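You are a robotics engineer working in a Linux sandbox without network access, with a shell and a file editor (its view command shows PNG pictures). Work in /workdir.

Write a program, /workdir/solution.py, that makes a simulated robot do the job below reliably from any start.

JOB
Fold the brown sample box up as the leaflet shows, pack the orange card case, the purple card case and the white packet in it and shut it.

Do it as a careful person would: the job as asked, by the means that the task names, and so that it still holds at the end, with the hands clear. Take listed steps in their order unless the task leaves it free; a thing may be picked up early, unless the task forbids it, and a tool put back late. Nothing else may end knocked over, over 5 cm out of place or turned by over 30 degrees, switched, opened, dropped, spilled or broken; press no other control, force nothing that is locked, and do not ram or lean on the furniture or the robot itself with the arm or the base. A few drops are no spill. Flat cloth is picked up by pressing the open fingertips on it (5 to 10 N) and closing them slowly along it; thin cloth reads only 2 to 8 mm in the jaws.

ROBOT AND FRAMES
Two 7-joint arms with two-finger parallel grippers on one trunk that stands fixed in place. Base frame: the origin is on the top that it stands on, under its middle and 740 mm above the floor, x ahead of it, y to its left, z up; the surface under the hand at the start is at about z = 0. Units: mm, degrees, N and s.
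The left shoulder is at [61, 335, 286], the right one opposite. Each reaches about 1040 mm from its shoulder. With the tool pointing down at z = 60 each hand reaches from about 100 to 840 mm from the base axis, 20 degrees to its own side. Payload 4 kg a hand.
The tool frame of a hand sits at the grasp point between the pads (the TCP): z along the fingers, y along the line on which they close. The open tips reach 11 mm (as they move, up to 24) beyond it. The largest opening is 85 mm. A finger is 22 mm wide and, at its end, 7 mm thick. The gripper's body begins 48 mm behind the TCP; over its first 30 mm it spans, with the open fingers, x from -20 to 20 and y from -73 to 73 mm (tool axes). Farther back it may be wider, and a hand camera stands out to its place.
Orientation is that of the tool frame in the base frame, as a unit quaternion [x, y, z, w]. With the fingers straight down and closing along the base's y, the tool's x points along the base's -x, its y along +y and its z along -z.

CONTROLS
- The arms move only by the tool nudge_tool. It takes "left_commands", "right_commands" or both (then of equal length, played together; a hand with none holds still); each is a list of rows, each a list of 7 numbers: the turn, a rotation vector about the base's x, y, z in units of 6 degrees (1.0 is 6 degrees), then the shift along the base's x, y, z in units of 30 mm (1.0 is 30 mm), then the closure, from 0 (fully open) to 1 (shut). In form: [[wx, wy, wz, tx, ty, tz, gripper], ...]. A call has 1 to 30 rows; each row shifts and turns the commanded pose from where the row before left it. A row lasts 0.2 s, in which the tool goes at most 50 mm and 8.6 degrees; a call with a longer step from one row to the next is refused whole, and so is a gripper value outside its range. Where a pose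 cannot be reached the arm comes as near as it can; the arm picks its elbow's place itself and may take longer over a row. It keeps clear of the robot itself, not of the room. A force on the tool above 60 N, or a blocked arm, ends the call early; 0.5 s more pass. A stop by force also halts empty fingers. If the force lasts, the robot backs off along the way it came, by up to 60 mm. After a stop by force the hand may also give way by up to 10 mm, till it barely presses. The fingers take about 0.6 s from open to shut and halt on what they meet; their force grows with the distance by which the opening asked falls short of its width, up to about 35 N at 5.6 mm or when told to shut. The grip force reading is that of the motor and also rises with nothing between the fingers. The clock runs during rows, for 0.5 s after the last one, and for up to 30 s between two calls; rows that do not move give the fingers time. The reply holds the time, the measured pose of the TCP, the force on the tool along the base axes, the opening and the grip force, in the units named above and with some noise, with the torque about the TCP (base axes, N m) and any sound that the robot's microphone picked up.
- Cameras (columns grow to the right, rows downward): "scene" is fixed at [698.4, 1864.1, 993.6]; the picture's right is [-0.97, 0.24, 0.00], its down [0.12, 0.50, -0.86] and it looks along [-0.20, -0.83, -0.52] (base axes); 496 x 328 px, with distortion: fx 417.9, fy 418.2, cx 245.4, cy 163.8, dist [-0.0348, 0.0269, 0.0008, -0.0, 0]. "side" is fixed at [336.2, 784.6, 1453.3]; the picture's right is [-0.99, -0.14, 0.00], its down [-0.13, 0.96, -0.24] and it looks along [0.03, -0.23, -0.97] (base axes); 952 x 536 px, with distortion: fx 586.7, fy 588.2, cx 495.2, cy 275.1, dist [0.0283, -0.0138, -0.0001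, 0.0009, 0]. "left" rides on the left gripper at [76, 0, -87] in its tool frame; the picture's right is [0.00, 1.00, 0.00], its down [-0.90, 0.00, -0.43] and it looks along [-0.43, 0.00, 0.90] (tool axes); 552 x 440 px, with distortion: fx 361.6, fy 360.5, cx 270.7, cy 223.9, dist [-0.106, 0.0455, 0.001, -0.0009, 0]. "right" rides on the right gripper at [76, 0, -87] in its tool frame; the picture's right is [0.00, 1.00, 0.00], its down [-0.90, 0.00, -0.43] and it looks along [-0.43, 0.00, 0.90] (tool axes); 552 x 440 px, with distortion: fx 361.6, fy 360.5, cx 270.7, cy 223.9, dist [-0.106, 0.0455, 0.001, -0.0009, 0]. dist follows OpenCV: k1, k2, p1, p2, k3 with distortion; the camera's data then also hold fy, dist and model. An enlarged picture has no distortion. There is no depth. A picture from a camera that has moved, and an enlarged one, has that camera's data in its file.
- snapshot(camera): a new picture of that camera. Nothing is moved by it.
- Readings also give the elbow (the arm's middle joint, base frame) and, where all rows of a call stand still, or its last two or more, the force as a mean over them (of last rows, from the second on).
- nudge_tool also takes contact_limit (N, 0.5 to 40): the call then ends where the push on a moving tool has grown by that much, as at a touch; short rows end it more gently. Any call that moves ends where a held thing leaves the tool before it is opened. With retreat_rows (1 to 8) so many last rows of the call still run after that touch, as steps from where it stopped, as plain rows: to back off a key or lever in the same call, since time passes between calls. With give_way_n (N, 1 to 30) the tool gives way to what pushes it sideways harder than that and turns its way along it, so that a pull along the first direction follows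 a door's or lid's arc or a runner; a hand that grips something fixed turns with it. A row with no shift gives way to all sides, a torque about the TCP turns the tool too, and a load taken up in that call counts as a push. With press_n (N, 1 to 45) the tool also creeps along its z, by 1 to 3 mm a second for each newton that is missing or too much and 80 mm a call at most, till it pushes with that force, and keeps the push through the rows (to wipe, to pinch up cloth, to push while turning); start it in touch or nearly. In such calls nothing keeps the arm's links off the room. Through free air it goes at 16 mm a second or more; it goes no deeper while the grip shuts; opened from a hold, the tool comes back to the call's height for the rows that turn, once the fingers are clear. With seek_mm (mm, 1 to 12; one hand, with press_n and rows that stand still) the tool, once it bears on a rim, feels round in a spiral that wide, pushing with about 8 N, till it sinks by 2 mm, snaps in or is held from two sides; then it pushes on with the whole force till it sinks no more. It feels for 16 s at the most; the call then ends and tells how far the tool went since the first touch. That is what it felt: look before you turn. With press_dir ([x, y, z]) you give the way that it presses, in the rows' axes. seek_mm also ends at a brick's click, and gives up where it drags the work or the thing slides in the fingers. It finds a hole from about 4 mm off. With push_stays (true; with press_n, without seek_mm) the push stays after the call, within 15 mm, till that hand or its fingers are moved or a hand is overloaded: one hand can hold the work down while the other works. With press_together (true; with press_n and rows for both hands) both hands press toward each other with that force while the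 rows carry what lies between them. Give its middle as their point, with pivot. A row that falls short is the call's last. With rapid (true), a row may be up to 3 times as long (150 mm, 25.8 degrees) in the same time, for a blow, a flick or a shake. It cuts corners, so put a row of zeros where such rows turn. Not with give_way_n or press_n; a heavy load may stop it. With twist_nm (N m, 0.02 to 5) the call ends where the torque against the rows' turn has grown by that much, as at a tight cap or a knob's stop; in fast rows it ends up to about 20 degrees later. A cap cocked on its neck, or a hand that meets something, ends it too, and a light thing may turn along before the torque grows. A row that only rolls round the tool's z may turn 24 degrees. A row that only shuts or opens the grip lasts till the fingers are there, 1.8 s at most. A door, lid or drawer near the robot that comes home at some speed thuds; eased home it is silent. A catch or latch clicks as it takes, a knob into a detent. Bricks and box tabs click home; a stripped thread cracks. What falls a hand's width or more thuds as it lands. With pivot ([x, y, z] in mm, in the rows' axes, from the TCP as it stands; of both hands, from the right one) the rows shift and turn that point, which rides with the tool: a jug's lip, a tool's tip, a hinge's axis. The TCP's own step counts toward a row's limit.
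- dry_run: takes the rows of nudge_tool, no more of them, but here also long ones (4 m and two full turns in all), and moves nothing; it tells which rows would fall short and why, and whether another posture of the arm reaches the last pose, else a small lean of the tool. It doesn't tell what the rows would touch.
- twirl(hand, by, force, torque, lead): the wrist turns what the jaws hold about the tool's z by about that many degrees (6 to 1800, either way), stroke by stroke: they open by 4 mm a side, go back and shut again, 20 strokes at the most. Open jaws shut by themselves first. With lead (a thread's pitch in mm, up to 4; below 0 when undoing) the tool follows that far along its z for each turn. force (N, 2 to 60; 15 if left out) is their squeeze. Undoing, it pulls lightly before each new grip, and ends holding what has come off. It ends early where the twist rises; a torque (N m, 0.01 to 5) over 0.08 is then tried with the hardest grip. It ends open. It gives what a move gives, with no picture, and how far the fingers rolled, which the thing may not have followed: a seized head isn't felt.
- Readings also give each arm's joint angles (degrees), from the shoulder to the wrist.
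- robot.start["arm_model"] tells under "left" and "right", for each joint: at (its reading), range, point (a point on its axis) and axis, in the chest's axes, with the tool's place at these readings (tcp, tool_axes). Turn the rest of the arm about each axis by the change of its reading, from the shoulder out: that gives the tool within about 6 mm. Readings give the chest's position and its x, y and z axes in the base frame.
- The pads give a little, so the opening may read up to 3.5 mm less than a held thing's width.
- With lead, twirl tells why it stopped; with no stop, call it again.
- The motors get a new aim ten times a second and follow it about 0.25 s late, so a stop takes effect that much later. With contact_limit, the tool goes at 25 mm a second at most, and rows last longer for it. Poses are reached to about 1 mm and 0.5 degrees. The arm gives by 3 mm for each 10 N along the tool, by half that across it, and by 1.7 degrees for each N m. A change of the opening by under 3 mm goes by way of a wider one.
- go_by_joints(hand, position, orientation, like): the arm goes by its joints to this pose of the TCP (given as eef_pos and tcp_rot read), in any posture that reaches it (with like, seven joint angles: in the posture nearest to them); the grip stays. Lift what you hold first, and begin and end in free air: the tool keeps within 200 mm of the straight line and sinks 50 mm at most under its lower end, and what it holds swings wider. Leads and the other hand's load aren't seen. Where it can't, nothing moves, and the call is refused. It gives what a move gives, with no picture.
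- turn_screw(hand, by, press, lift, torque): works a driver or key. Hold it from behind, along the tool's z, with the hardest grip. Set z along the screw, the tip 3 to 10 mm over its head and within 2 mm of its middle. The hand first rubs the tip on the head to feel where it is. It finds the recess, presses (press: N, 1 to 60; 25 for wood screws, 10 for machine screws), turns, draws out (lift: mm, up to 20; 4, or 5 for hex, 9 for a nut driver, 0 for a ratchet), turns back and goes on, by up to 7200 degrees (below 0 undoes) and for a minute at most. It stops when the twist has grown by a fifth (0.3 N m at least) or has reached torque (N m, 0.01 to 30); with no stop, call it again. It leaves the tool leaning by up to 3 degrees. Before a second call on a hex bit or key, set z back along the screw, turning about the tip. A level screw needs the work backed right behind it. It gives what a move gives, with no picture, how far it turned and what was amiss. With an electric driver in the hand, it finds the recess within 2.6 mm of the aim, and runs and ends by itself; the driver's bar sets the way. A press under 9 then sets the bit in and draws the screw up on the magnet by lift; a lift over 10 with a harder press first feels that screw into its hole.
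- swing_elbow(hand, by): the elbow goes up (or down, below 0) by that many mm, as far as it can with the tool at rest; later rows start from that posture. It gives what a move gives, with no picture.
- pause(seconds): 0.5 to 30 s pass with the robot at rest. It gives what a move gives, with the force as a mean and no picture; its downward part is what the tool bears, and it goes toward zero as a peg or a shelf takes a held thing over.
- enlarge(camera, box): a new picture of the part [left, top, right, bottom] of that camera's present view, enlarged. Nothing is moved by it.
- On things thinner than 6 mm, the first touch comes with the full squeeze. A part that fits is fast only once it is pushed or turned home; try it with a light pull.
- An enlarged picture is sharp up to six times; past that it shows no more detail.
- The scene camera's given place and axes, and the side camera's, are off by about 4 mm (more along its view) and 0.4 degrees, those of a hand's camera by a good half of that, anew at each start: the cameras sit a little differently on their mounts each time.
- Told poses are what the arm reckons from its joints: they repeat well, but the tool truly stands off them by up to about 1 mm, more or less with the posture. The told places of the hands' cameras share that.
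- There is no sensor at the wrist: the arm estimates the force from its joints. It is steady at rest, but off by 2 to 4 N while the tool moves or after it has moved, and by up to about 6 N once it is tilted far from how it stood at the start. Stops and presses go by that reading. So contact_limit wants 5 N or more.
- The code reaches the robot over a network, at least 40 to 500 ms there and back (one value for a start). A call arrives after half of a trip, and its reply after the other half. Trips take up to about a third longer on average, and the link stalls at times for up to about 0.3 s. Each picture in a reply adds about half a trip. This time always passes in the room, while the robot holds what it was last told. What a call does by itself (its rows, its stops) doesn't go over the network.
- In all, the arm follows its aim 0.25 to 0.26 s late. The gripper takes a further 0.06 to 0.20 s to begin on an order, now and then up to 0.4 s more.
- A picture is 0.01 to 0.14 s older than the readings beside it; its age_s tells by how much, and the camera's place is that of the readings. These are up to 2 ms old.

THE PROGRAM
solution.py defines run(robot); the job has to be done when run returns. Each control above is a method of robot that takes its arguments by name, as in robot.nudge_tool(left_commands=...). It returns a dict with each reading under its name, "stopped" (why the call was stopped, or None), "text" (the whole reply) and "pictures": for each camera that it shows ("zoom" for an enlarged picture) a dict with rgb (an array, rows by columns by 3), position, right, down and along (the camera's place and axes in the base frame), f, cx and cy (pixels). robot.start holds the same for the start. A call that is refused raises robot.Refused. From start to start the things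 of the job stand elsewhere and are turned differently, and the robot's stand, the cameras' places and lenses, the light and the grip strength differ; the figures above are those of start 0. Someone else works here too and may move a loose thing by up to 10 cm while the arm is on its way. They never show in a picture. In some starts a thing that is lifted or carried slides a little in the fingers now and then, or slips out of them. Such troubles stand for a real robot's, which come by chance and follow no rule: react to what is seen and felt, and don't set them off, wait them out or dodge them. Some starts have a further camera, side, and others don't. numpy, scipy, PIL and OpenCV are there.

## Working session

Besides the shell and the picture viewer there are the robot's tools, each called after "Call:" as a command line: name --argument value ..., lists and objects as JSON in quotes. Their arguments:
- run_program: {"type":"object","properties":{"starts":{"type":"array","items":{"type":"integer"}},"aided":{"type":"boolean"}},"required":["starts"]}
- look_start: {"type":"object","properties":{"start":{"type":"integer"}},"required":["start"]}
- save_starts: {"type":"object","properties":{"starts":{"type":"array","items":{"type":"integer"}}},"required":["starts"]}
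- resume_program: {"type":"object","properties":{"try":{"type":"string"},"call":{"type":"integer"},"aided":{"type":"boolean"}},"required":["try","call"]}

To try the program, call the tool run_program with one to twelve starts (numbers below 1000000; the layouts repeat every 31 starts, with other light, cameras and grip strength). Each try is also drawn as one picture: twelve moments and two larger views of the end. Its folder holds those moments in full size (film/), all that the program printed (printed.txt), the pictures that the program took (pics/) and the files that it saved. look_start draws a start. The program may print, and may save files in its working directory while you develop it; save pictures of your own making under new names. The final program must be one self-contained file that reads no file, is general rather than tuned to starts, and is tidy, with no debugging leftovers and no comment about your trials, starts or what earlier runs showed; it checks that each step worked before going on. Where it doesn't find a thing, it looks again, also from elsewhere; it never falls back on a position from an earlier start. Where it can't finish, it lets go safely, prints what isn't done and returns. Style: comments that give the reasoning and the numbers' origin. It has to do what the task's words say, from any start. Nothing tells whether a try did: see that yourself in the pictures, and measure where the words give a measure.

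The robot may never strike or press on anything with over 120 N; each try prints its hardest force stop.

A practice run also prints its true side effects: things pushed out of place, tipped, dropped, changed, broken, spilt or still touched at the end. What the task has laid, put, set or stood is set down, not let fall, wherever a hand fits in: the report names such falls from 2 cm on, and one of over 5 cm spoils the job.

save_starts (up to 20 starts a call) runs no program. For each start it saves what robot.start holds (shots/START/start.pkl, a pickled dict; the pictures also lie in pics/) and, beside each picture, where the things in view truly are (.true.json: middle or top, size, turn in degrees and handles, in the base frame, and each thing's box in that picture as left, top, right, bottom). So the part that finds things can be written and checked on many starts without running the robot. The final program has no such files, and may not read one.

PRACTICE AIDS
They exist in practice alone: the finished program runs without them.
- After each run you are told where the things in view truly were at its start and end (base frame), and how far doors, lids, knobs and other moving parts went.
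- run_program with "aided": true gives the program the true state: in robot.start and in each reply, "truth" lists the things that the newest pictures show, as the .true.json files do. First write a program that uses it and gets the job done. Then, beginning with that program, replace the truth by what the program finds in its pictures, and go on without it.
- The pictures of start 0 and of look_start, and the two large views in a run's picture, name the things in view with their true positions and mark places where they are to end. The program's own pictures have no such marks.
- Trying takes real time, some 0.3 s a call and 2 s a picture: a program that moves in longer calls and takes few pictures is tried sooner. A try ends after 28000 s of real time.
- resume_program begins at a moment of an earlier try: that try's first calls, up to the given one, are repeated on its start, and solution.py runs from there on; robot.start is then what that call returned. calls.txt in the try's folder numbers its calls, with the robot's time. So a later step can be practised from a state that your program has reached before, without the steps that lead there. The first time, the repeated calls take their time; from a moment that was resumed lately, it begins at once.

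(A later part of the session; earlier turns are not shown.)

```bash
cd /workdir && cat src/c_arm.py src/d_hands.py src/e_plan.py
```

```text
# ---------------------------------------------------------------- the arms and the room

# Link lengths and joint ranges follow robot.start["arm_model"].
SHOULDER = {"left": np.array([60.0, 330.0, 286.0]), "right": np.array([60.0, -330.0, 286.0])}
UPPER_ARM, FOREARM, WRIST = 420.8, 314.4, 309.5
FOLDED_REACH = 243.0             # shoulder to wrist with the elbow at its 145 degree limit
FULL_GAP = 85.0
TIP_X, TIP_Y = 11.0, 6.3         # half size of the two shut fingertips; one finger is TIP_Y thick

# The hand and the mast as balls (x, y, z, radius), fitted to their pictures.
HAND_BALLS = np.array([
    (0, 0, -85, 42), (0, 0, -130, 44), (0, 42, -65, 24), (0, -42, -65, 24),
    (80, 0, -98, 28), (-50, 0, -115, 18), (50, 0, -168, 36),
    (0, 0, -175, 44), (0, 0, -220, 46), (0, 0, -265, 48), (0, 0, -WRIST, 54)], float)
MAST_BALLS = np.array([(0, 0, 30, 45), (35, 0, 75, 32), (-70, 0, 65, 36)]
                      + [(10 - 0.25 * z, 0, z, 26) for z in range(100, 1000, 45)], float)
FEET = [(60, 330, 50), (60, -330, 50), (15, 0, 55), (-60, 0, 45)]      # of the arms and the mast
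FINGER_BALLS = 4                 # the first balls of an arm are its fingers


def tip_reach(gap):
    """How far the fingertips stand beyond the TCP: they swing on 57.5 mm links."""
    return math.sqrt(57.5 ** 2 - (gap / 2 - 5.7) ** 2) - 33.8


def tip_extent(axes, direction):
    """How far the shut fingertips' rim stands out from the tool's axis in a direction."""
    return TIP_X * np.abs(direction @ axes[:, 0]) + TIP_Y * np.abs(direction @ axes[:, 1])


def arm_shape(hand, tcp, axes, gap=0.0, elbow=None):
    """For tool poses (n of them): the arm as balls, and the slack to its joint limits in mm.
    The elbow is taken at its highest place unless it is given."""
    tcp, axes = np.reshape(tcp, (-1, 3)), np.reshape(axes, (-1, 3, 3))
    shoulder, along = SHOULDER[hand], axes[:, :, 2]
    wrist = tcp - WRIST * along
    reach = np.linalg.norm(wrist - shoulder, axis=1)
    if elbow is None:
        out = unit(wrist - shoulder)
        ahead = np.clip((UPPER_ARM ** 2 - FOREARM ** 2 + reach ** 2) / (2 * reach), -UPPER_ARM, UPPER_ARM)
        elbow = (shoulder + ahead[:, None] * out
                 + np.sqrt(UPPER_ARM ** 2 - ahead ** 2)[:, None] * unit(Z - out * out[:, 2:]))
    forearm = unit(wrist - elbow)
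    bend = np.degrees(np.arccos(np.clip(dot(forearm, along), -1, 1)))
    roll = np.degrees(np.arctan2(dot(forearm, axes[:, :, 1]), dot(forearm, axes[:, :, 0])))
    # The wrist bends by 117 degrees at most and is singular when straight. From about
    # 150 degrees of roll on, the arm swings its elbow aside to spare the last joint.
    slack = np.min([UPPER_ARM + FOREARM - reach, reach - FOLDED_REACH,
                    4 * (117 - bend), 4 * (bend - 15), 2 * (150 - np.abs(roll))], axis=0)

    reach_of_tip = tip_reach(gap)
    fingers = [(0, s * y, z, r) for s in (-1, 1)
               for y, z, r in ((gap / 2, reach_of_tip - 14, 11), (gap * 0.37 + 20, reach_of_tip - 52, 18))]
    local = np.vstack([fingers, HAND_BALLS])
    links = [wrist + (elbow - wrist) * t for t in (0.2, 0.4, 0.6, 0.8)]
    links += [elbow + (shoulder - elbow) * t + 0 * wrist for t in (0, 0.17, 0.34, 0.5, 0.67, 0.84, 1)]
    links += [shoulder * (1, 1, t) + 0 * wrist for t in (0.7, 0.42, 0.14)]
    centres = np.concatenate([tcp[:, None] + local[:, :3] @ axes.transpose(0, 2, 1), np.stack(links, axis=1)], axis=1)
    radii = np.concatenate([local[:, 3], [46] * 4, [58] + [52] * 6, [50] * 3])
    return np.concatenate([centres, np.broadcast_to(radii[:, None], (len(tcp), len(radii), 1))], axis=2), slack


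def gaps(balls, others):
    """For each of n sets of balls, the least gap to one set of other balls."""
    a, b = balls.astype(np.float32), others.reshape(-1, 4).astype(np.float32)
    square = dot(a[..., :3], a[..., :3])[..., None] + dot(b[:, :3], b[:, :3]) - 2 * a[..., :3] @ b[:, :3].T
    return (np.min(np.sqrt(np.maximum(square, 0)) - b[:, 3], axis=-1) - a[..., 3]).min(axis=-1)


def as_balls(points, radius=0.0):
    return np.column_stack([points, np.full(len(points), radius)])


class Room:
    """The table's outline, and the convex solids that must not be touched."""

    def __init__(self, table=None, solids=()):
        self.table = table
        self.solids = list(solids)

    def gaps(self, balls):
        """For each of n arms, the least gap of its moving part to the room and the mast."""
        moving = balls[:, :-4]
        least = np.minimum(gaps(moving, MAST_BALLS), np.min(moving[:, FINGER_BALLS:, 2] - moving[:, FINGER_BALLS:, 3], axis=1) + 20)
        for solid in self.solids:
            least = np.minimum(least, np.min(outside(moving, solid) - moving[..., 3], axis=1))
        return least

    def floor_gaps(self, points):
        """How far points on the table are from what stands on it."""
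        feet = [np.linalg.norm(points[..., :2] - foot[:2], axis=-1) - foot[2] for foot in FEET]
        return np.min(feet + [outside(points[..., :3] * (1, 1, 0), solid) for solid in self.solids], axis=0)


# ---------------------------------------------------------------- moving the hands

# How far the tip yields (mm per N), measured by pressing it on the table and against an edge.
GIVE_ALONG, GIVE_ACROSS = 0.36, 0.74
LEAST_APART = 0.0                # between the two arms' balls, which are a little oversize


def yielding(axes, force):
    """How far beyond a contact the tool has to be sent to push on it with this force."""
    along = axes[:, 2]
    return GIVE_ACROSS * force + (GIVE_ALONG - GIVE_ACROSS) * along * (along @ force)


class Pose:
    """A place of the TCP, the tool's axes and the opening of the jaws."""

    def __init__(self, tcp, axes, gap=0.0):
        self.tcp, self.axes, self.gap = np.array(tcp, float), np.array(axes, float), float(gap)

    @classmethod
    def of_tip(cls, tip, axes, gap=0.0):
        return cls(tip - tip_reach(gap) * axes[:, 2], axes, gap)

    @property
    def tip(self):
        return self.tcp + tip_reach(self.gap) * self.axes[:, 2]

    def shifted(self, shift):
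        return Pose(self.tcp + shift, self.axes, self.gap)

    def lifted_to(self, height):
        return self.shifted(max(0.0, height - self.tip[2]) * Z)

    def opened(self, gap):
        return Pose(self.tcp, self.axes, gap)

    def placed(self, box):
        """This pose of the box's frame in the base frame."""
        return Pose(box.point(self.tcp), box.axes @ self.axes, self.gap)


def between(a, b, step=45.0, turning=8.0):
    """Poses that lead straight from a to b (b included), one for each row of 0.2 s."""
    spin = turn_vector(b.axes @ a.axes.T)
    count = max(1, math.ceil(max(np.linalg.norm(b.tcp - a.tcp) / step, np.linalg.norm(spin) / turning) - 1e-6))
    return [Pose(a.tcp + (b.tcp - a.tcp) * t, turn(spin * t) @ a.axes, a.gap + (b.gap - a.gap) * t)
            for t in np.arange(1, count + 1) / count]


def shape_of(hand, poses):
    return arm_shape(hand, [p.tcp for p in poses], [p.axes for p in poses], max(p.gap for p in poses))


def to_polar(hand, pose):
    """Distance and bearing from the shoulder, height, camera's side and lean. Straight lines
    in these terms go round the arm's base and never roll the wrist through its limit."""
    up = -pose.axes[:, 2]
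    lean = unit(up * (1, 1, 0)) * np.degrees(np.arccos(min(1.0, up[2])))
    out = pose.tcp - SHOULDER[hand]
    camera = bearing((turn(np.cross(lean, Z)) @ pose.axes)[:, 0])
    return np.array([math.hypot(*out[:2]), bearing(out), pose.tcp[2], wrap(camera - bearing(out)), *lean[:2]])


def from_polar(hand, polar):
    polar = np.atleast_2d(polar)
    tcp = SHOULDER[hand] * (1, 1, 0) + polar[:, :1] * level(polar[:, 1]) + polar[:, 2:3] * Z
    return tcp, downward(polar[:, 1] + polar[:, 3], np.column_stack([polar[:, 4:], np.zeros(len(polar))]))


def polar_rows(a, b):
    """How many rows a straight line in polar terms takes."""
    d = b - a
    shift = math.hypot(d[0], math.radians(d[1]) * max(a[0], b[0]), d[2])
    return max(shift / 44, math.hypot(d[1] + d[3], d[4], d[5]) / 8.0, 1e-3)


class Hands:
    """Sends rows to the robot and keeps track of the commanded poses."""

    def __init__(self, robot):
        self.robot = robot
        self.reply = robot.start
        self.aim = {hand: self.measured(hand) for hand in HANDS}

    def measured(self, hand):
        return Pose(self.reply[hand + "_eef_pos"], Rotation.from_quat(self.reply[hand + "_tcp_rot"]).as_matrix(),
                    np.clip(self.reply[hand + "_finger_gap"], 0, FULL_GAP))

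    def force(self, hand):
        return np.array(self.reply[hand + "_wrist_force"], float)

    def shape(self, hand):
        """The arm's balls as it stands."""
        pose = self.measured(hand)
        return arm_shape(hand, pose.tcp, pose.axes, pose.gap, np.array(self.reply[hand + "_elbow"], float))[0][0]

    def call(self, name, **arguments):
        reply = getattr(self.robot, name)(**arguments)
        if "left_eef_pos" in reply:
            self.reply = reply
        return reply

    def follow(self, hand, poses, **options):
        """Goes through the poses, a row for each, more where they lie far apart.
        Returns None, or the reason why the hand stopped or fell short."""
        path = [self.aim[hand]]
        for pose in poses:
            path += between(path[-1], pose, 49.0, 8.5)
        for first in range(0, len(path) - 1, 30):
            part = path[first:first + 31]
            rows = [[*map(float, turn_vector(b.axes @ a.axes.T) / 6), *map(float, (b.tcp - a.tcp) / 30),
                     float(np.clip(1 - b.gap / FULL_GAP, 0, 1))] for a, b in zip(part, part[1:])]
            reply = self.call("nudge_tool", **{hand + "_commands": rows}, **options)
            self.aim[hand] = part[-1]
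            if reply["stopped"] or "out of reach" in reply["text"]:
                # The robot then takes the measured pose as the commanded one.
                self.aim[hand] = self.measured(hand).opened(part[-1].gap)
                return reply["stopped"] or "out of reach"
        return None

    def go(self, hand, pose, step=45.0, **options):
        return self.follow(hand, between(self.aim[hand], pose, step), **options)

    def route(self, hand, goal, room, cloud, then=(), other=None, load=None):
        """Poses that lead to the goal clear of the room, of the other arm and of the balls in
        `cloud`, or None. The other arm must also be clear of the poses that follow `then`.
        `load` are the balls of a held thing in the tool's frame.
        Tried are the direct way, ways over the top, and random detours."""
        other = self.shape(OTHER[hand]) if other is None else other
        if gaps(shape_of(hand, [goal, *then])[0][:, :-4], other).min() < LEAST_APART:
            return None
        start = self.aim[hand]
        gap = max(start.gap, goal.gap)
        a, b = to_polar(hand, start), to_polar(hand, goal)

        def freedom(polar):
            tcp, axes = from_polar(hand, polar)
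            balls, slack = arm_shape(hand, tcp, axes, gap)
            if load is not None:
                held = np.concatenate([tcp[:, None] + load[:, :3] @ axes.transpose(0, 2, 1), np.tile(load[:, 3:], (len(tcp), 1, 1))], axis=2)
                slack = np.min([slack, gaps(held, cloud), room.floor_gaps(held).min(axis=1) + np.maximum(tcp[:, 2] - 300, 0) - 20], axis=0)
            return np.min([slack + 10, room.gaps(balls), gaps(balls[:, :-4], other),
                           gaps(balls[:, :FINGER_BALLS + 7], cloud)], axis=0)

        def raised(polar, height):
            return np.array([*polar[:2], max(polar[2], height), *polar[3:]])

        ways = [[a, b]] + [[a, raised(a, height), raised(b, height), b] for height in (60, 95, 130, 190, 260, 340, 420)]
        chance = np.random.default_rng(0)
        for _ in range(250):
            height = chance.uniform(110, 450)
            via = raised(a + (b - a) * chance.uniform(-0.1, 1.1, 6), height) + chance.normal(0, (90, 10, 0, 25, 5, 5))
            ways.append([a, raised(a, height * chance.uniform(0.3, 1)), via, raised(b, height * chance.uniform(0.3, 1)), b])
        # A hand that stands close to something must be able to leave, and to arrive.
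        leaving, arriving = np.minimum(freedom([a, b]) - 3, 15.0)
        for way in sorted(ways, key=lambda way: sum(map(polar_rows, way, way[1:]))):
            polar = np.vstack([np.linspace(p, q, math.ceil(polar_rows(p, q)) + 1)[1:]
                               for p, q in zip(way, way[1:]) if np.any(p != q)] or [b])
            rows = np.arange(len(polar))
            needed = np.minimum(15.0, np.minimum(leaving + 2 * rows, arriving + 2 * rows[::-1]))
            if np.all(freedom(polar) >= needed):
                return [Pose(tcp, axes, goal.gap) for tcp, axes in zip(*from_polar(hand, polar))]
        return None


# ---------------------------------------------------------------- sharing a fold between the hands

HOVER = 75.0                     # height of the fingertips before and after a stroke
AMPLE = 35.0                     # more clearance than this counts for nothing


class Stroke:
    """One fold, in the box's frame: `ways` are the paths that the working hand may take,
    `holds` the points where the other one may pin the box, `stages` the folds on the way."""

    def __init__(self, name, ways, holds, stages, press=36.0):
        self.name, self.ways, self.stages, self.press = name, ways, stages, press
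        self.holds = np.array(holds, float)
        self.keys = [key_poses(way) for way in ways]


def key_poses(way):
    """A few poses that stand for a path when its clearance is reckoned."""
    keys = [way[0]]
    for pose in way:
        if min(np.linalg.norm(pose.tcp - key.tcp) + 150 * np.abs(pose.axes - key.axes).max() for key in keys) > 28:
            keys.append(pose)
    return keys


def pressing_pose(point, axes):
    """The shut fingers touching a level face at this point."""
    return Pose.of_tip(point + tip_extent(axes, Z) * Z, axes)


LEANS = [np.zeros(3)] + [size * level(side) for size in (14, 28, 40) for side in range(0, 360, 45)]


def holding_choices(hand, stroke, box, room):
    """Every way for this hand to pin the box: poses, balls, freedom and awkwardness."""
    points = box.point(stroke.holds)
    facing = bearing(points.mean(0) - SHOULDER[hand])
    rolls, leans = (np.array(v) for v in zip(*[(roll, lean) for roll in range(-120, 121, 30) for lean in LEANS]))
    axes = np.tile(downward(facing + rolls, leans @ turn(facing * Z).T), (len(points), 1, 1))
    tips = np.repeat(points, len(rolls), axis=0)
    awkward = np.tile(0.2 * np.linalg.norm(leans, axis=1) + 0.02 * np.abs(rolls), len(points))
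    balls, freedom = arm_shape(hand, tips + 4 * Z - tip_reach(0) * axes[:, :, 2], axes)
    keep = freedom > 0
    tips, axes, balls, freedom, awkward = (v[keep] for v in (tips, axes, balls, freedom, awkward))
    if len(tips):
        freedom = np.minimum(freedom, room.gaps(balls))
        card = np.vstack([box.folded(stage).cloud() for stage in stroke.stages])
        card = card[card[:, 2] > points[0, 2] + 6]
        if len(card):
            freedom = np.minimum(freedom, gaps(balls[:, :FINGER_BALLS + 7], as_balls(card)) + 15)
    return tips, axes, balls, freedom, awkward


class Share:
    """Which hand works along which path, and where the other one presses."""

    def __init__(self, score, worker=None, way=None, hold=None):
        self.score, self.worker, self.way, self.hold = score, worker, way, hold


def share(stroke, box, room, held=None, enough=math.inf):
    """The roomiest way to do a stroke, or the first one that scores `enough`.
    `held` is (hand, pose) of a hold that may be kept."""
    best = Share(0.0)
    for worker in HANDS:
        holder = OTHER[worker]
        paths = []
        for way, keys in zip(stroke.ways, stroke.keys):
            balls, slack = shape_of(worker, [key.placed(box) for key in keys])
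            if slack.min() > 0:
                camera = wrap(bearing(box.axes @ keys[0].axes[:, 0]) - bearing(box.point(keys[0].tcp) - SHOULDER[worker]))
                paths.append((min(AMPLE, slack.min(), room.gaps(balls).min()), 0.02 * abs(camera), way, balls))
        paths = [path for path in paths if path[0] - path[1] > best.score]
        if not paths:
            continue
        tips, axes, holding, freedom, awkward = holding_choices(holder, stroke, box, room)
        if held and held[0] == holder and len(tips):
            # A hold that stays keeps the box where it was measured.
            apart = np.linalg.norm(tips - held[1].tip, axis=1) + 100 * np.abs(axes - held[1].axes).max(axis=(1, 2))
            awkward = np.where(apart == apart.min(), awkward - 8 * (apart < 25), awkward)
        for free, cost, way, balls in sorted(paths, key=lambda path: path[1] - path[0]):
            hope = np.minimum(freedom, free) - awkward - cost
            order = np.argsort(-hope)
            for first in range(0, len(order), 40):
                batch = order[first:first + 40]
                if hope[batch[0]] <= best.score:
                    break
                apart = gaps(holding[batch], balls[:, :-4]) + 10
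                scores = np.minimum(hope[batch], apart - awkward[batch] - cost)
                if scores.max() > best.score:
                    i = batch[scores.argmax()]
                    best = Share(scores.max(), worker, way, pressing_pose(tips[i], axes[i]))
                    if best.score >= enough:
                        return best
    return best
```

```bash
cd /workdir && cat src/f_strokes.py src/g_work.py
```

```text
# ---------------------------------------------------------------- the folding strokes (box frame)

def facing_pose(point, facing, axes):
    """The upright shut fingers, touching this point with the rim that looks along `facing`."""
    return Pose.of_tip(point - tip_extent(axes, facing) * facing, axes)


def linked(corners):
    """A path through (pose, mm per row) pairs."""
    way = [corners[0][0]]
    for pose, step in corners[1:]:
        way += between(way[-1], pose, step)
    return way


def lifting_way(hinge, away, length, torque, push, rest, axes, handed):
    """Raises a panel that lies flat. No finger gets under it, so one corner of the fingertips
    pushes on the cut edge and lifts it a few mm by friction while the tool rolls. That leaves the
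    other corner below the edge; a small twist hands the edge over to that corner's flank, from
    which it cannot slip off. `torque` (N mm) is what the crease takes, `handed` is 1 or -1."""
    width = 2 * tip_extent(axes, np.cross(Z, away))
    overlap = 5.5
    roll, twist = np.degrees(np.arcsin(overlap / width)), np.degrees(np.arcsin(1.8 / width))
    handover = np.degrees(np.arcsin((overlap + 0.045 * length) / length))

    def at(angle, force, rolled, twisted, below):
        radial, square = cos(angle) * away + sin(angle) * Z, cos(angle) * Z - sin(angle) * away
        tool = turn(handed * rolled * roll * away) @ turn(handed * twisted * twist * Z) @ axes
        corner = hinge + length * radial + CARD / 2 * (Z - square) + (tip_extent(tool, Z) - below) * Z
        bending = torque / length * np.interp(angle, (0, 15, 22, 45), (0, 1, 1, 0.65))
        return facing_pose(corner + yielding(tool, bending * square - force * radial), -away, tool)

    if length * sin(rest) > 12:
        # The edge stands high enough for the flank to meet it at once.
        touch = at(min(rest, 90), 0, 0, 0, 9)
        beside = touch.shifted((12 + length / 15) * away)
        way = linked([(beside.lifted_to(max(HOVER, beside.tip[2] + 30)), 0), (beside, 25), (touch, 8)])
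        return way + [at(angle, push * np.interp(angle, (18, 60), (1, 0)), 0, 0, 9) for angle in np.arange(90, rest, -6)[::-1]]

    beside = at(0, 0, 0, 1, 0.6).shifted(7 * away)
    way = linked([(beside.lifted_to(HOVER), 0), (beside.lifted_to(12), 32), (beside, 5), (beside, 5), (at(0, push, 0, 1, 0.6), 4)])
    way += [way[-1]] + [at(handover * t, push, t, 1, overlap * t) for t in (0.25, 0.5, 0.75, 1)]
    way += [at(handover, push, 1, twisted, overlap) for twisted in (1, 0.3, -0.3, -1)]
    for angle in np.linspace(handover, 90, 13 + int(length / 20))[1:]:
        fading = np.interp(angle, (25, 65), (1, 0))
        way.append(at(angle, push * np.interp(angle, (18, 60), (1, 0)), fading, -fading, np.interp(angle, (42, 90), (overlap, overlap + 1.5))))
    return way


def overfolding_way(hinge, away, radius, end, force, axes):
    """Presses a standing panel on inward to `end` degrees, then lets it come back."""
    def at(angle, push):
        outward = sin(angle) * away - cos(angle) * Z
        face = hinge + CARD / 2 * (Z + outward) + radius * (cos(angle) * away + sin(angle) * Z)
        return facing_pose(face + yielding(axes, -push * outward), -away, axes)

    way = [at(angle, force) for angle in np.linspace(98, end, round((end - 90) / 8))]
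    way += [way[-1]] * 2 + [at(angle, 0) for angle in np.arange(end - 20, 60, -20)]
    return way + between(way[-1], way[-1].shifted(6 * away).lifted_to(HOVER), 30)


def square_tools(away):
    """Upright tools that meet an edge with a flat face of the fingers, for either way of rolling."""
    return [(downward(bearing(away) + quarter), handed) for quarter in (0, 90, 180, 270) for handed in (1, -1)]


def flap_ways(hinge, away, length, torque, push, rest, end):
    return [lifting_way(hinge, away, length, torque, push, rest, axes, handed)
            + overfolding_way(hinge, away, length - 7, end, 0.75 * torque / (length - 7), axes)
            for axes, handed in square_tools(away)]


def side_stroke(side, folds):
    """A crease springs back to 0.63 * (furthest angle - 15 degrees), so the side goes to 142
    and rests at 77. Further in, its ears would be bent outward on the flat walls."""
    s = SIDES[side]
    ways = flap_ways(np.array([s * HALF_X, 0, 0]), s * X, WALL, 220, 12, folds[side + " side"], 165)
    holds = [(s * x, y, CARD) for x in (-55, -20, 15) for y in (-25, 0, 25)]
    return Stroke(side + " side", ways, holds, [{side + " side": angle} for angle in (90, 137)])


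def ear_stroke(side, end, folds):
    """The fingers sweep round the ear's crease, which leans with the side, to 160 degrees."""
    s, e = SIDES[side], {"front": -1, "back": 1}[end]
    name = f"{side} {end} ear"
    lean = folds[side + " side"]
    height = 16.0

    def way(axes):
        def at(angle):
            box = Box(0, 0, 0, {side + " side": lean, name: angle})
            low, top = box.on_panel(name, [(s * 125, e * (EAR_Y + 34)), (s * 164.7, e * (EAR_Y + 34))], 0)
            low = low + (top - low) * np.clip((height - low[2]) / (top[2] - low[2]), 0, 1)
            outward = unit(-box.placing(name)[0][:, 2] * (1, 1, 0))
            touched = max(low, top, key=lambda point: point @ outward)
            return facing_pose(touched * (1, 1, 0) + height * Z, -outward, axes)

        beside = at(0).shifted(s * 12 * X)
        path = linked([(beside.lifted_to(HOVER), 0), (beside, 25), (beside, 8), (at(0), 8)])
        path += [at(angle) for angle in range(10, 161, 10)] + [at(160)] * 2 + [at(angle) for angle in (135, 110, 85, 65)]
        return path + between(path[-1], path[-1].lifted_to(HOVER), 30)

    holds = [(s * x, -e * y, CARD) for x in (-70, -35, 0) for y in (-25, 5, 35)]
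    holds += [(x, y, CARD) for x in (-60, 0, 60) for y in (95, 160)]
    return Stroke(name, [way(downward(camera)) for camera in range(0, 360, 45)], holds, [{name: 90}], press=18)


def on_inner_wall(x, wall, roll, radius):
    """A point of the inner wall's outer face, `radius` from its crease, and the outward normal
    there, when the front wall stands at `wall` and the two upper creases share `roll` degrees."""
    box = Box(0, 0, 0, {"front wall": wall, "wall top": roll / 2, "inner wall": roll / 2})
    return box.on_panel("inner wall", (x, FRONT_CREASE - TOP - radius), 0), -box.placing("inner wall")[0][:, 2]


def curling_way(x, axes):
    """Pushes the upright panel on. The sides stop the front wall, so the upper creases fold.
    Past the level the push opens the front wall again, and the path follows it."""
    way = []
    for wall, roll, radius in np.vstack([np.linspace((83, 28, 35), (98, 34, 34), 3),
                                         np.linspace((98, 42, 34), (96, 84, 33), 6),
                                         np.linspace((95, 94, 23), (80, 160, 29), 9)]):
        face, outward = on_inner_wall(x, wall, roll, radius)
        way.append(facing_pose(face + yielding(axes, -9 * outward), Y if wall + roll <= 180 else -Y, axes))
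    back = [way[-1]] * 2 + way[-3:-11:-2]
    return way + back + between(back[-1], back[-1].shifted(-30 * Y).lifted_to(HOVER + 25), 20)


def front_wall_stroke(folds):
    """Front wall, wall top and inner wall go up as one panel, by the edge between the tabs."""
    ways = [lifting_way(np.array([x, -HALF_Y, 0]), -Y, WALL + TOP + INNER, 400, 13, folds["front wall"], axes, handed) + curling_way(x, axes)
            for x in (-25, 0, 25) for axes, handed in square_tools(-Y) if abs(axes[1, 1]) > 0.5]
    holds = [(x, y, CARD) for x in (-70, -35, 0, 35, 70) for y in (15, 35)]
    return Stroke("front wall", ways, holds, [{"front wall": 90}])


def pinching_way(x, rest, roll, camera):
    """Open jaws roll the inner wall down: the outer pad backs the front wall, the inner one
    presses the inner wall round. Open fingers fold when pushed on their tips or backs, so the
    tool leans out at first. Shutting the jaws takes the tabs into their slots."""
    def at(wall, roll, lean, slack):
        axes = downward(camera, -lean * Y)
        across = turn(lean * X) @ Y
        inner, outward = on_inner_wall(x, wall, roll, 30)
        inner = inner + slack * outward
        # The outer pad's rim meets the front wall where the line of the jaws does.
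        normal = np.array([0, sin(wall), cos(wall)])
        gap = (inner - (x, -HALF_Y, CARD / 2)) @ normal + CARD / 2
        gap = np.clip(gap / (across @ normal) + slack / 2, 0, FULL_GAP)
        return Pose.of_tip(inner - gap / 2 * across, axes, gap)

    first = at(88, roll, 28, 12)
    start = first.shifted(-WALL * cos(rest) * Y + 8 * Z)
    way = linked([(start.lifted_to(HOVER + 20), 0), (start, 20), (first, 7)])
    way += [at(88, angle, np.interp(angle, (110, 170), (28, 0)), np.interp(angle, (roll, roll + 25), (6, -2))) for angle in np.arange(roll, 176, 7)]
    shut = at(90, 180, 0, 0).opened(0)
    return way + [shut] * 4 + [shut.opened(30)] * 2 + between(shut.opened(30), shut.opened(30).lifted_to(HOVER), 30)


def roll_stroke(folds):
    roll = folds["wall top"] + folds["inner wall"]
    ways = [pinching_way(x, folds["front wall"], roll, camera) for x in (-25, 0, 25) for camera in (0, 180)]
    holds = [(x, y, CARD) for x in (-70, -35, 0, 35, 70) for y in (15, 35)]
    return Stroke("inner wall", ways, holds, [{"front wall": 90}])


def back_wall_stroke(folds):
    length = WALL + LID + FLAP
    ways = []
    for x in (-40, 0, 40):
        for axes, handed in square_tools(Y):
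            way = lifting_way(np.array([x, HALF_Y, 0]), Y, length, 400, 9, folds["back wall"], axes, handed)
            ways.append(way + [way[-1]] * 2 + way[-2:-8:-1])
    holds = [(x, y, CARD) for x in (-35, 0, 35) for y in (-25, 0)]
    return Stroke("back wall", ways, holds, [{"back wall": 90}])


def wing_stroke(side, folds):
    s = SIDES[side]
    ways = flap_ways(np.array([s * LID_X, 197, 0]), s * X, FLAP, 200, 13, folds[side + " lid wing"], 170)
    holds = [(s * x, y, CARD) for x in (-55, -20, 15) for y in (170, 195, 220)]
    return Stroke(side + " lid wing", ways, holds, [{side + " lid wing": 90}])


def flap_stroke(folds):
    ways = [way for x in (-30, 0, 30) for way in flap_ways(np.array([x, FLAP_CREASE, 0]), Y, FLAP, 380, 20, folds["lid flap"], 176)]
    holds = [(x, y, CARD) for x in (-50, -25, 0, 25, 50) for y in (135, 160)]
    return Stroke("lid flap", ways, holds, [{"lid flap": 90}])


def closing_stroke(folds):
    ways = []
    for axes, handed in square_tools(Y)[::2]:
        way = lifting_way(np.array([0, HALF_Y, 0]), Y, WALL + LID, 300, 5, 15, axes, handed)
        way += [facing_pose(np.array([0, HALF_Y - 115 * cos(a), WALL + 115 * sin(a) + 3]), -Y, axes) for a in range(90, -1, -8)]
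        ways.append(way)
    holds = [(x, -68, WALL + CARD) for x in (-100, -60, 60, 100)]
    return Stroke("lid", ways, holds, [{"back wall": 90}], press=10)


# The leaflet's steps: the stroke, and the folds that it is expected to leave.
STEPS = (
    [(functools.partial(side_stroke, side), {side + " side": 88}) for side in SIDES]
    + [(functools.partial(ear_stroke, side, "front"), {side + " front ear": 85}) for side in SIDES]
    + [(front_wall_stroke, {"front wall": 55, "wall top": 35, "inner wall": 35}),
       (roll_stroke, dict.fromkeys(("front wall", "wall top", "inner wall", "left side", "right side", "left front ear", "right front ear"), 90))]
    + [(functools.partial(ear_stroke, side, "back"), {side + " back ear": 85}) for side in SIDES]
    + [(back_wall_stroke, {"back wall": 0})]
    + [(functools.partial(wing_stroke, side), {side + " lid wing": 95}) for side in SIDES]
    + [(flap_stroke, {"lid flap": 100}), (closing_stroke, {"back wall": 90, "lid": 90})])

# ---------------------------------------------------------------- doing the folds

class Job:
    def __init__(self, robot):
        self.hands = Hands(robot)
        self.room = Room()
        self.box = None
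        self.items = {}
        self.held = None         # (hand, pose of touch) while a hand pins the box

    def cloud(self):
        return np.vstack([as_balls(self.box.cloud())] + [item.balls() for item in self.items.values()])

    def travel(self, hand, goal, then=(), load=None):
        way = self.hands.route(hand, goal, self.room, self.cloud(), then, load=load)
        if way is None:
            self.make_way(OTHER[hand], hand, goal, then)
            way = self.hands.route(hand, goal, self.room, self.cloud(), then, load=load)
        if way is None:
            raise Trouble(f"no clear way for the {hand} hand")
        stop = self.hands.follow(hand, way)
        if stop:
            raise Trouble(f"the {hand} hand was stopped on its way: {stop}")

    def make_way(self, hand, mover, goal, then):
        """Takes this hand to the nearest place from which the other one can get to its goal."""
        if self.held and self.held[0] == hand:
            self.let_go()
        now = to_polar(hand, self.hands.aim[hand])
        places = np.array([(radius, side, height, roll, 0, 0) for radius in (330, 430, 530) for side in range(-120, 121, 15)
                           for height in (150, 280) for roll in (-60, 0, 60)], float)
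        tcp, axes = from_polar(hand, places)
        balls, slack = arm_shape(hand, tcp, axes)
        wanted = np.vstack([self.hands.shape(mover), *shape_of(mover, [goal, *then])[0]])
        apart = gaps(balls[:, :-4], wanted)
        free = np.min([slack, self.room.gaps(balls), apart - 40, gaps(balls[:, :FINGER_BALLS + 7], self.cloud())], axis=0) > 25
        cost = np.array([polar_rows(now, place) for place in places]) - np.minimum(apart, 200) / 30
        for i in sorted(np.flatnonzero(free), key=lambda i: cost[i])[:12]:
            if self.hands.route(mover, goal, self.room, self.cloud(), then, balls[i]):
                way = self.hands.route(hand, Pose(tcp[i], axes[i], self.hands.aim[hand].gap), self.room, self.cloud())
                if way and not self.hands.follow(hand, way):
                    return
        raise Trouble(f"no place to take the {hand} hand out of the way")

    def hold(self, hand, touch, force):
        """Pins the box to the table with the shut fingers. The arm's sag pushes sideways as well,
        which would use up the table's friction, so the force is read and set right."""
        hands = self.hands
        kept = (self.held and self.held[0] == hand and np.linalg.norm(self.held[1].tcp - touch.tcp) < 8
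                and np.linalg.norm(turn_vector(self.held[1].axes @ touch.axes.T)) < 12)
        stop = None
        if not kept:
            self.let_go()
            self.travel(hand, touch.lifted_to(HOVER), [touch])
            self.held = hand, touch
            pressed = touch.shifted(yielding(touch.axes, -0.8 * force * Z))
            stop = hands.follow(hand, linked([(hands.aim[hand], 0), (touch.shifted(6 * Z), 30), (pressed, 4)])[1:])
        for _ in range(2):
            excess = hands.force(hand) - force * Z
            if not stop and np.linalg.norm(excess) > 4:
                stop = hands.go(hand, hands.aim[hand].shifted(yielding(touch.axes, 0.9 * np.clip(excess, -18, 18))), 4)
        if stop:
            raise Trouble(f"the {hand} hand could not pin the box: {stop}")

    def let_go(self):
        if self.held:
            hand, touch = self.held
            self.held = None
            self.hands.follow(hand, linked([(self.hands.aim[hand], 0), (touch.shifted(4 * Z), 6), (touch.lifted_to(HOVER), 35)])[1:])

    def perform(self, stroke):
        plan = share(stroke, self.box, self.room, self.held)
        if plan.worker is None:
            raise Trouble(f"no room to fold the {stroke.name}")
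        self.plan = plan
        way = [pose.placed(self.box) for pose in plan.way]
        self.hold(OTHER[plan.worker], plan.hold, stroke.press)
        self.travel(plan.worker, way[0])
        if not self.held:
            self.hold(OTHER[plan.worker], plan.hold, stroke.press)
        return self.hands.follow(plan.worker, way[1:])


    def carry(self, item, hand, grip, target, opening):
        """Picks an item up and sets it down as `target`; the jaws open by `opening` there."""
        self.let_go()
        hands = self.hands
        take, give = grip.placed(item), grip.placed(target)
        wide = take.opened(min(FULL_GAP, item.size[0] + 24))
        self.travel(hand, wide.lifted_to(45), [wide, give])
        hands.follow(hand, linked([(hands.aim[hand], 0), (wide.lifted_to(20), 25), (wide, 10), (wide, 10)])[1:] + [take.opened(0)] * 4)
        del self.items[item.name]
        load = as_balls((item.balls()[:, :3] - take.tcp) @ take.axes, 10)
        hands.go(hand, take.opened(0).shifted(22 * Z), 10)
        self.travel(hand, give.opened(0).shifted((22 if target.origin[2] == 0 else 60) * Z), [give], load)
        hands.follow(hand, linked([(hands.aim[hand], 0), (give.opened(0).shifted(6 * Z), 20), (give.opened(0), 3)])[1:])
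        free = give.opened(item.size[0] + opening)
        hands.follow(hand, [free] * 3 + between(free, free.lifted_to(HOVER), 20))
        self.items[item.name] = target

    def clear_away(self, item, frames):
        others = [other for other in self.items.values() if other is not item]
        (score, parked, grip), hand = max(((parking_place(item, hand, self.room, frames, others), hand) for hand in HANDS), key=lambda plan: plan[0][0])
        if parked is None:
            raise Trouble(f"no free spot for the {item.name}")
        self.carry(item, hand, grip, parked, 16)

    def move_box(self, upcoming):
        """Slides the box by a side to where the hands have room for the upcoming strokes."""
        found = work_place(self.box, upcoming, self.room, list(self.items.values()))
        if found is None:
            raise Trouble(f"no place on the table has room to fold the {upcoming[0][0].name}")
        self.slide(found[0], *found[1])

    def slide(self, target, hand, grip, bow):
        count = math.ceil(max(np.linalg.norm(target.origin - self.box.origin) / 14, abs(wrap(target.yaw - self.box.yaw)) / 3))
        places = sliding(self.box, target, bow, count)
        for item in list(self.items.values()):
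            if in_the_way(item, places[::3], 10) or in_the_way(item, [target], 45):
                self.clear_away(item, places[::3] + [target])
        self.let_go()
        way = [grip.placed(place) for place in places]
        wide = way[0].opened(56).shifted(8 * np.sign(grip.tcp[0]) * self.box.axes[:, 0])
        self.travel(hand, wide.lifted_to(HOVER), way)
        self.hands.follow(hand, between(wide.lifted_to(HOVER), wide, 20) + between(wide, way[0].opened(0), 1.5) + [way[0]] * 2)
        self.hands.follow(hand, way + [way[-1]])
        wide = way[-1].opened(56).shifted(8 * np.sign(grip.tcp[0]) * target.axes[:, 0])
        self.hands.follow(hand, between(way[-1], wide, 2) + between(wide, wide.lifted_to(HOVER), 20))
        self.box = target
```

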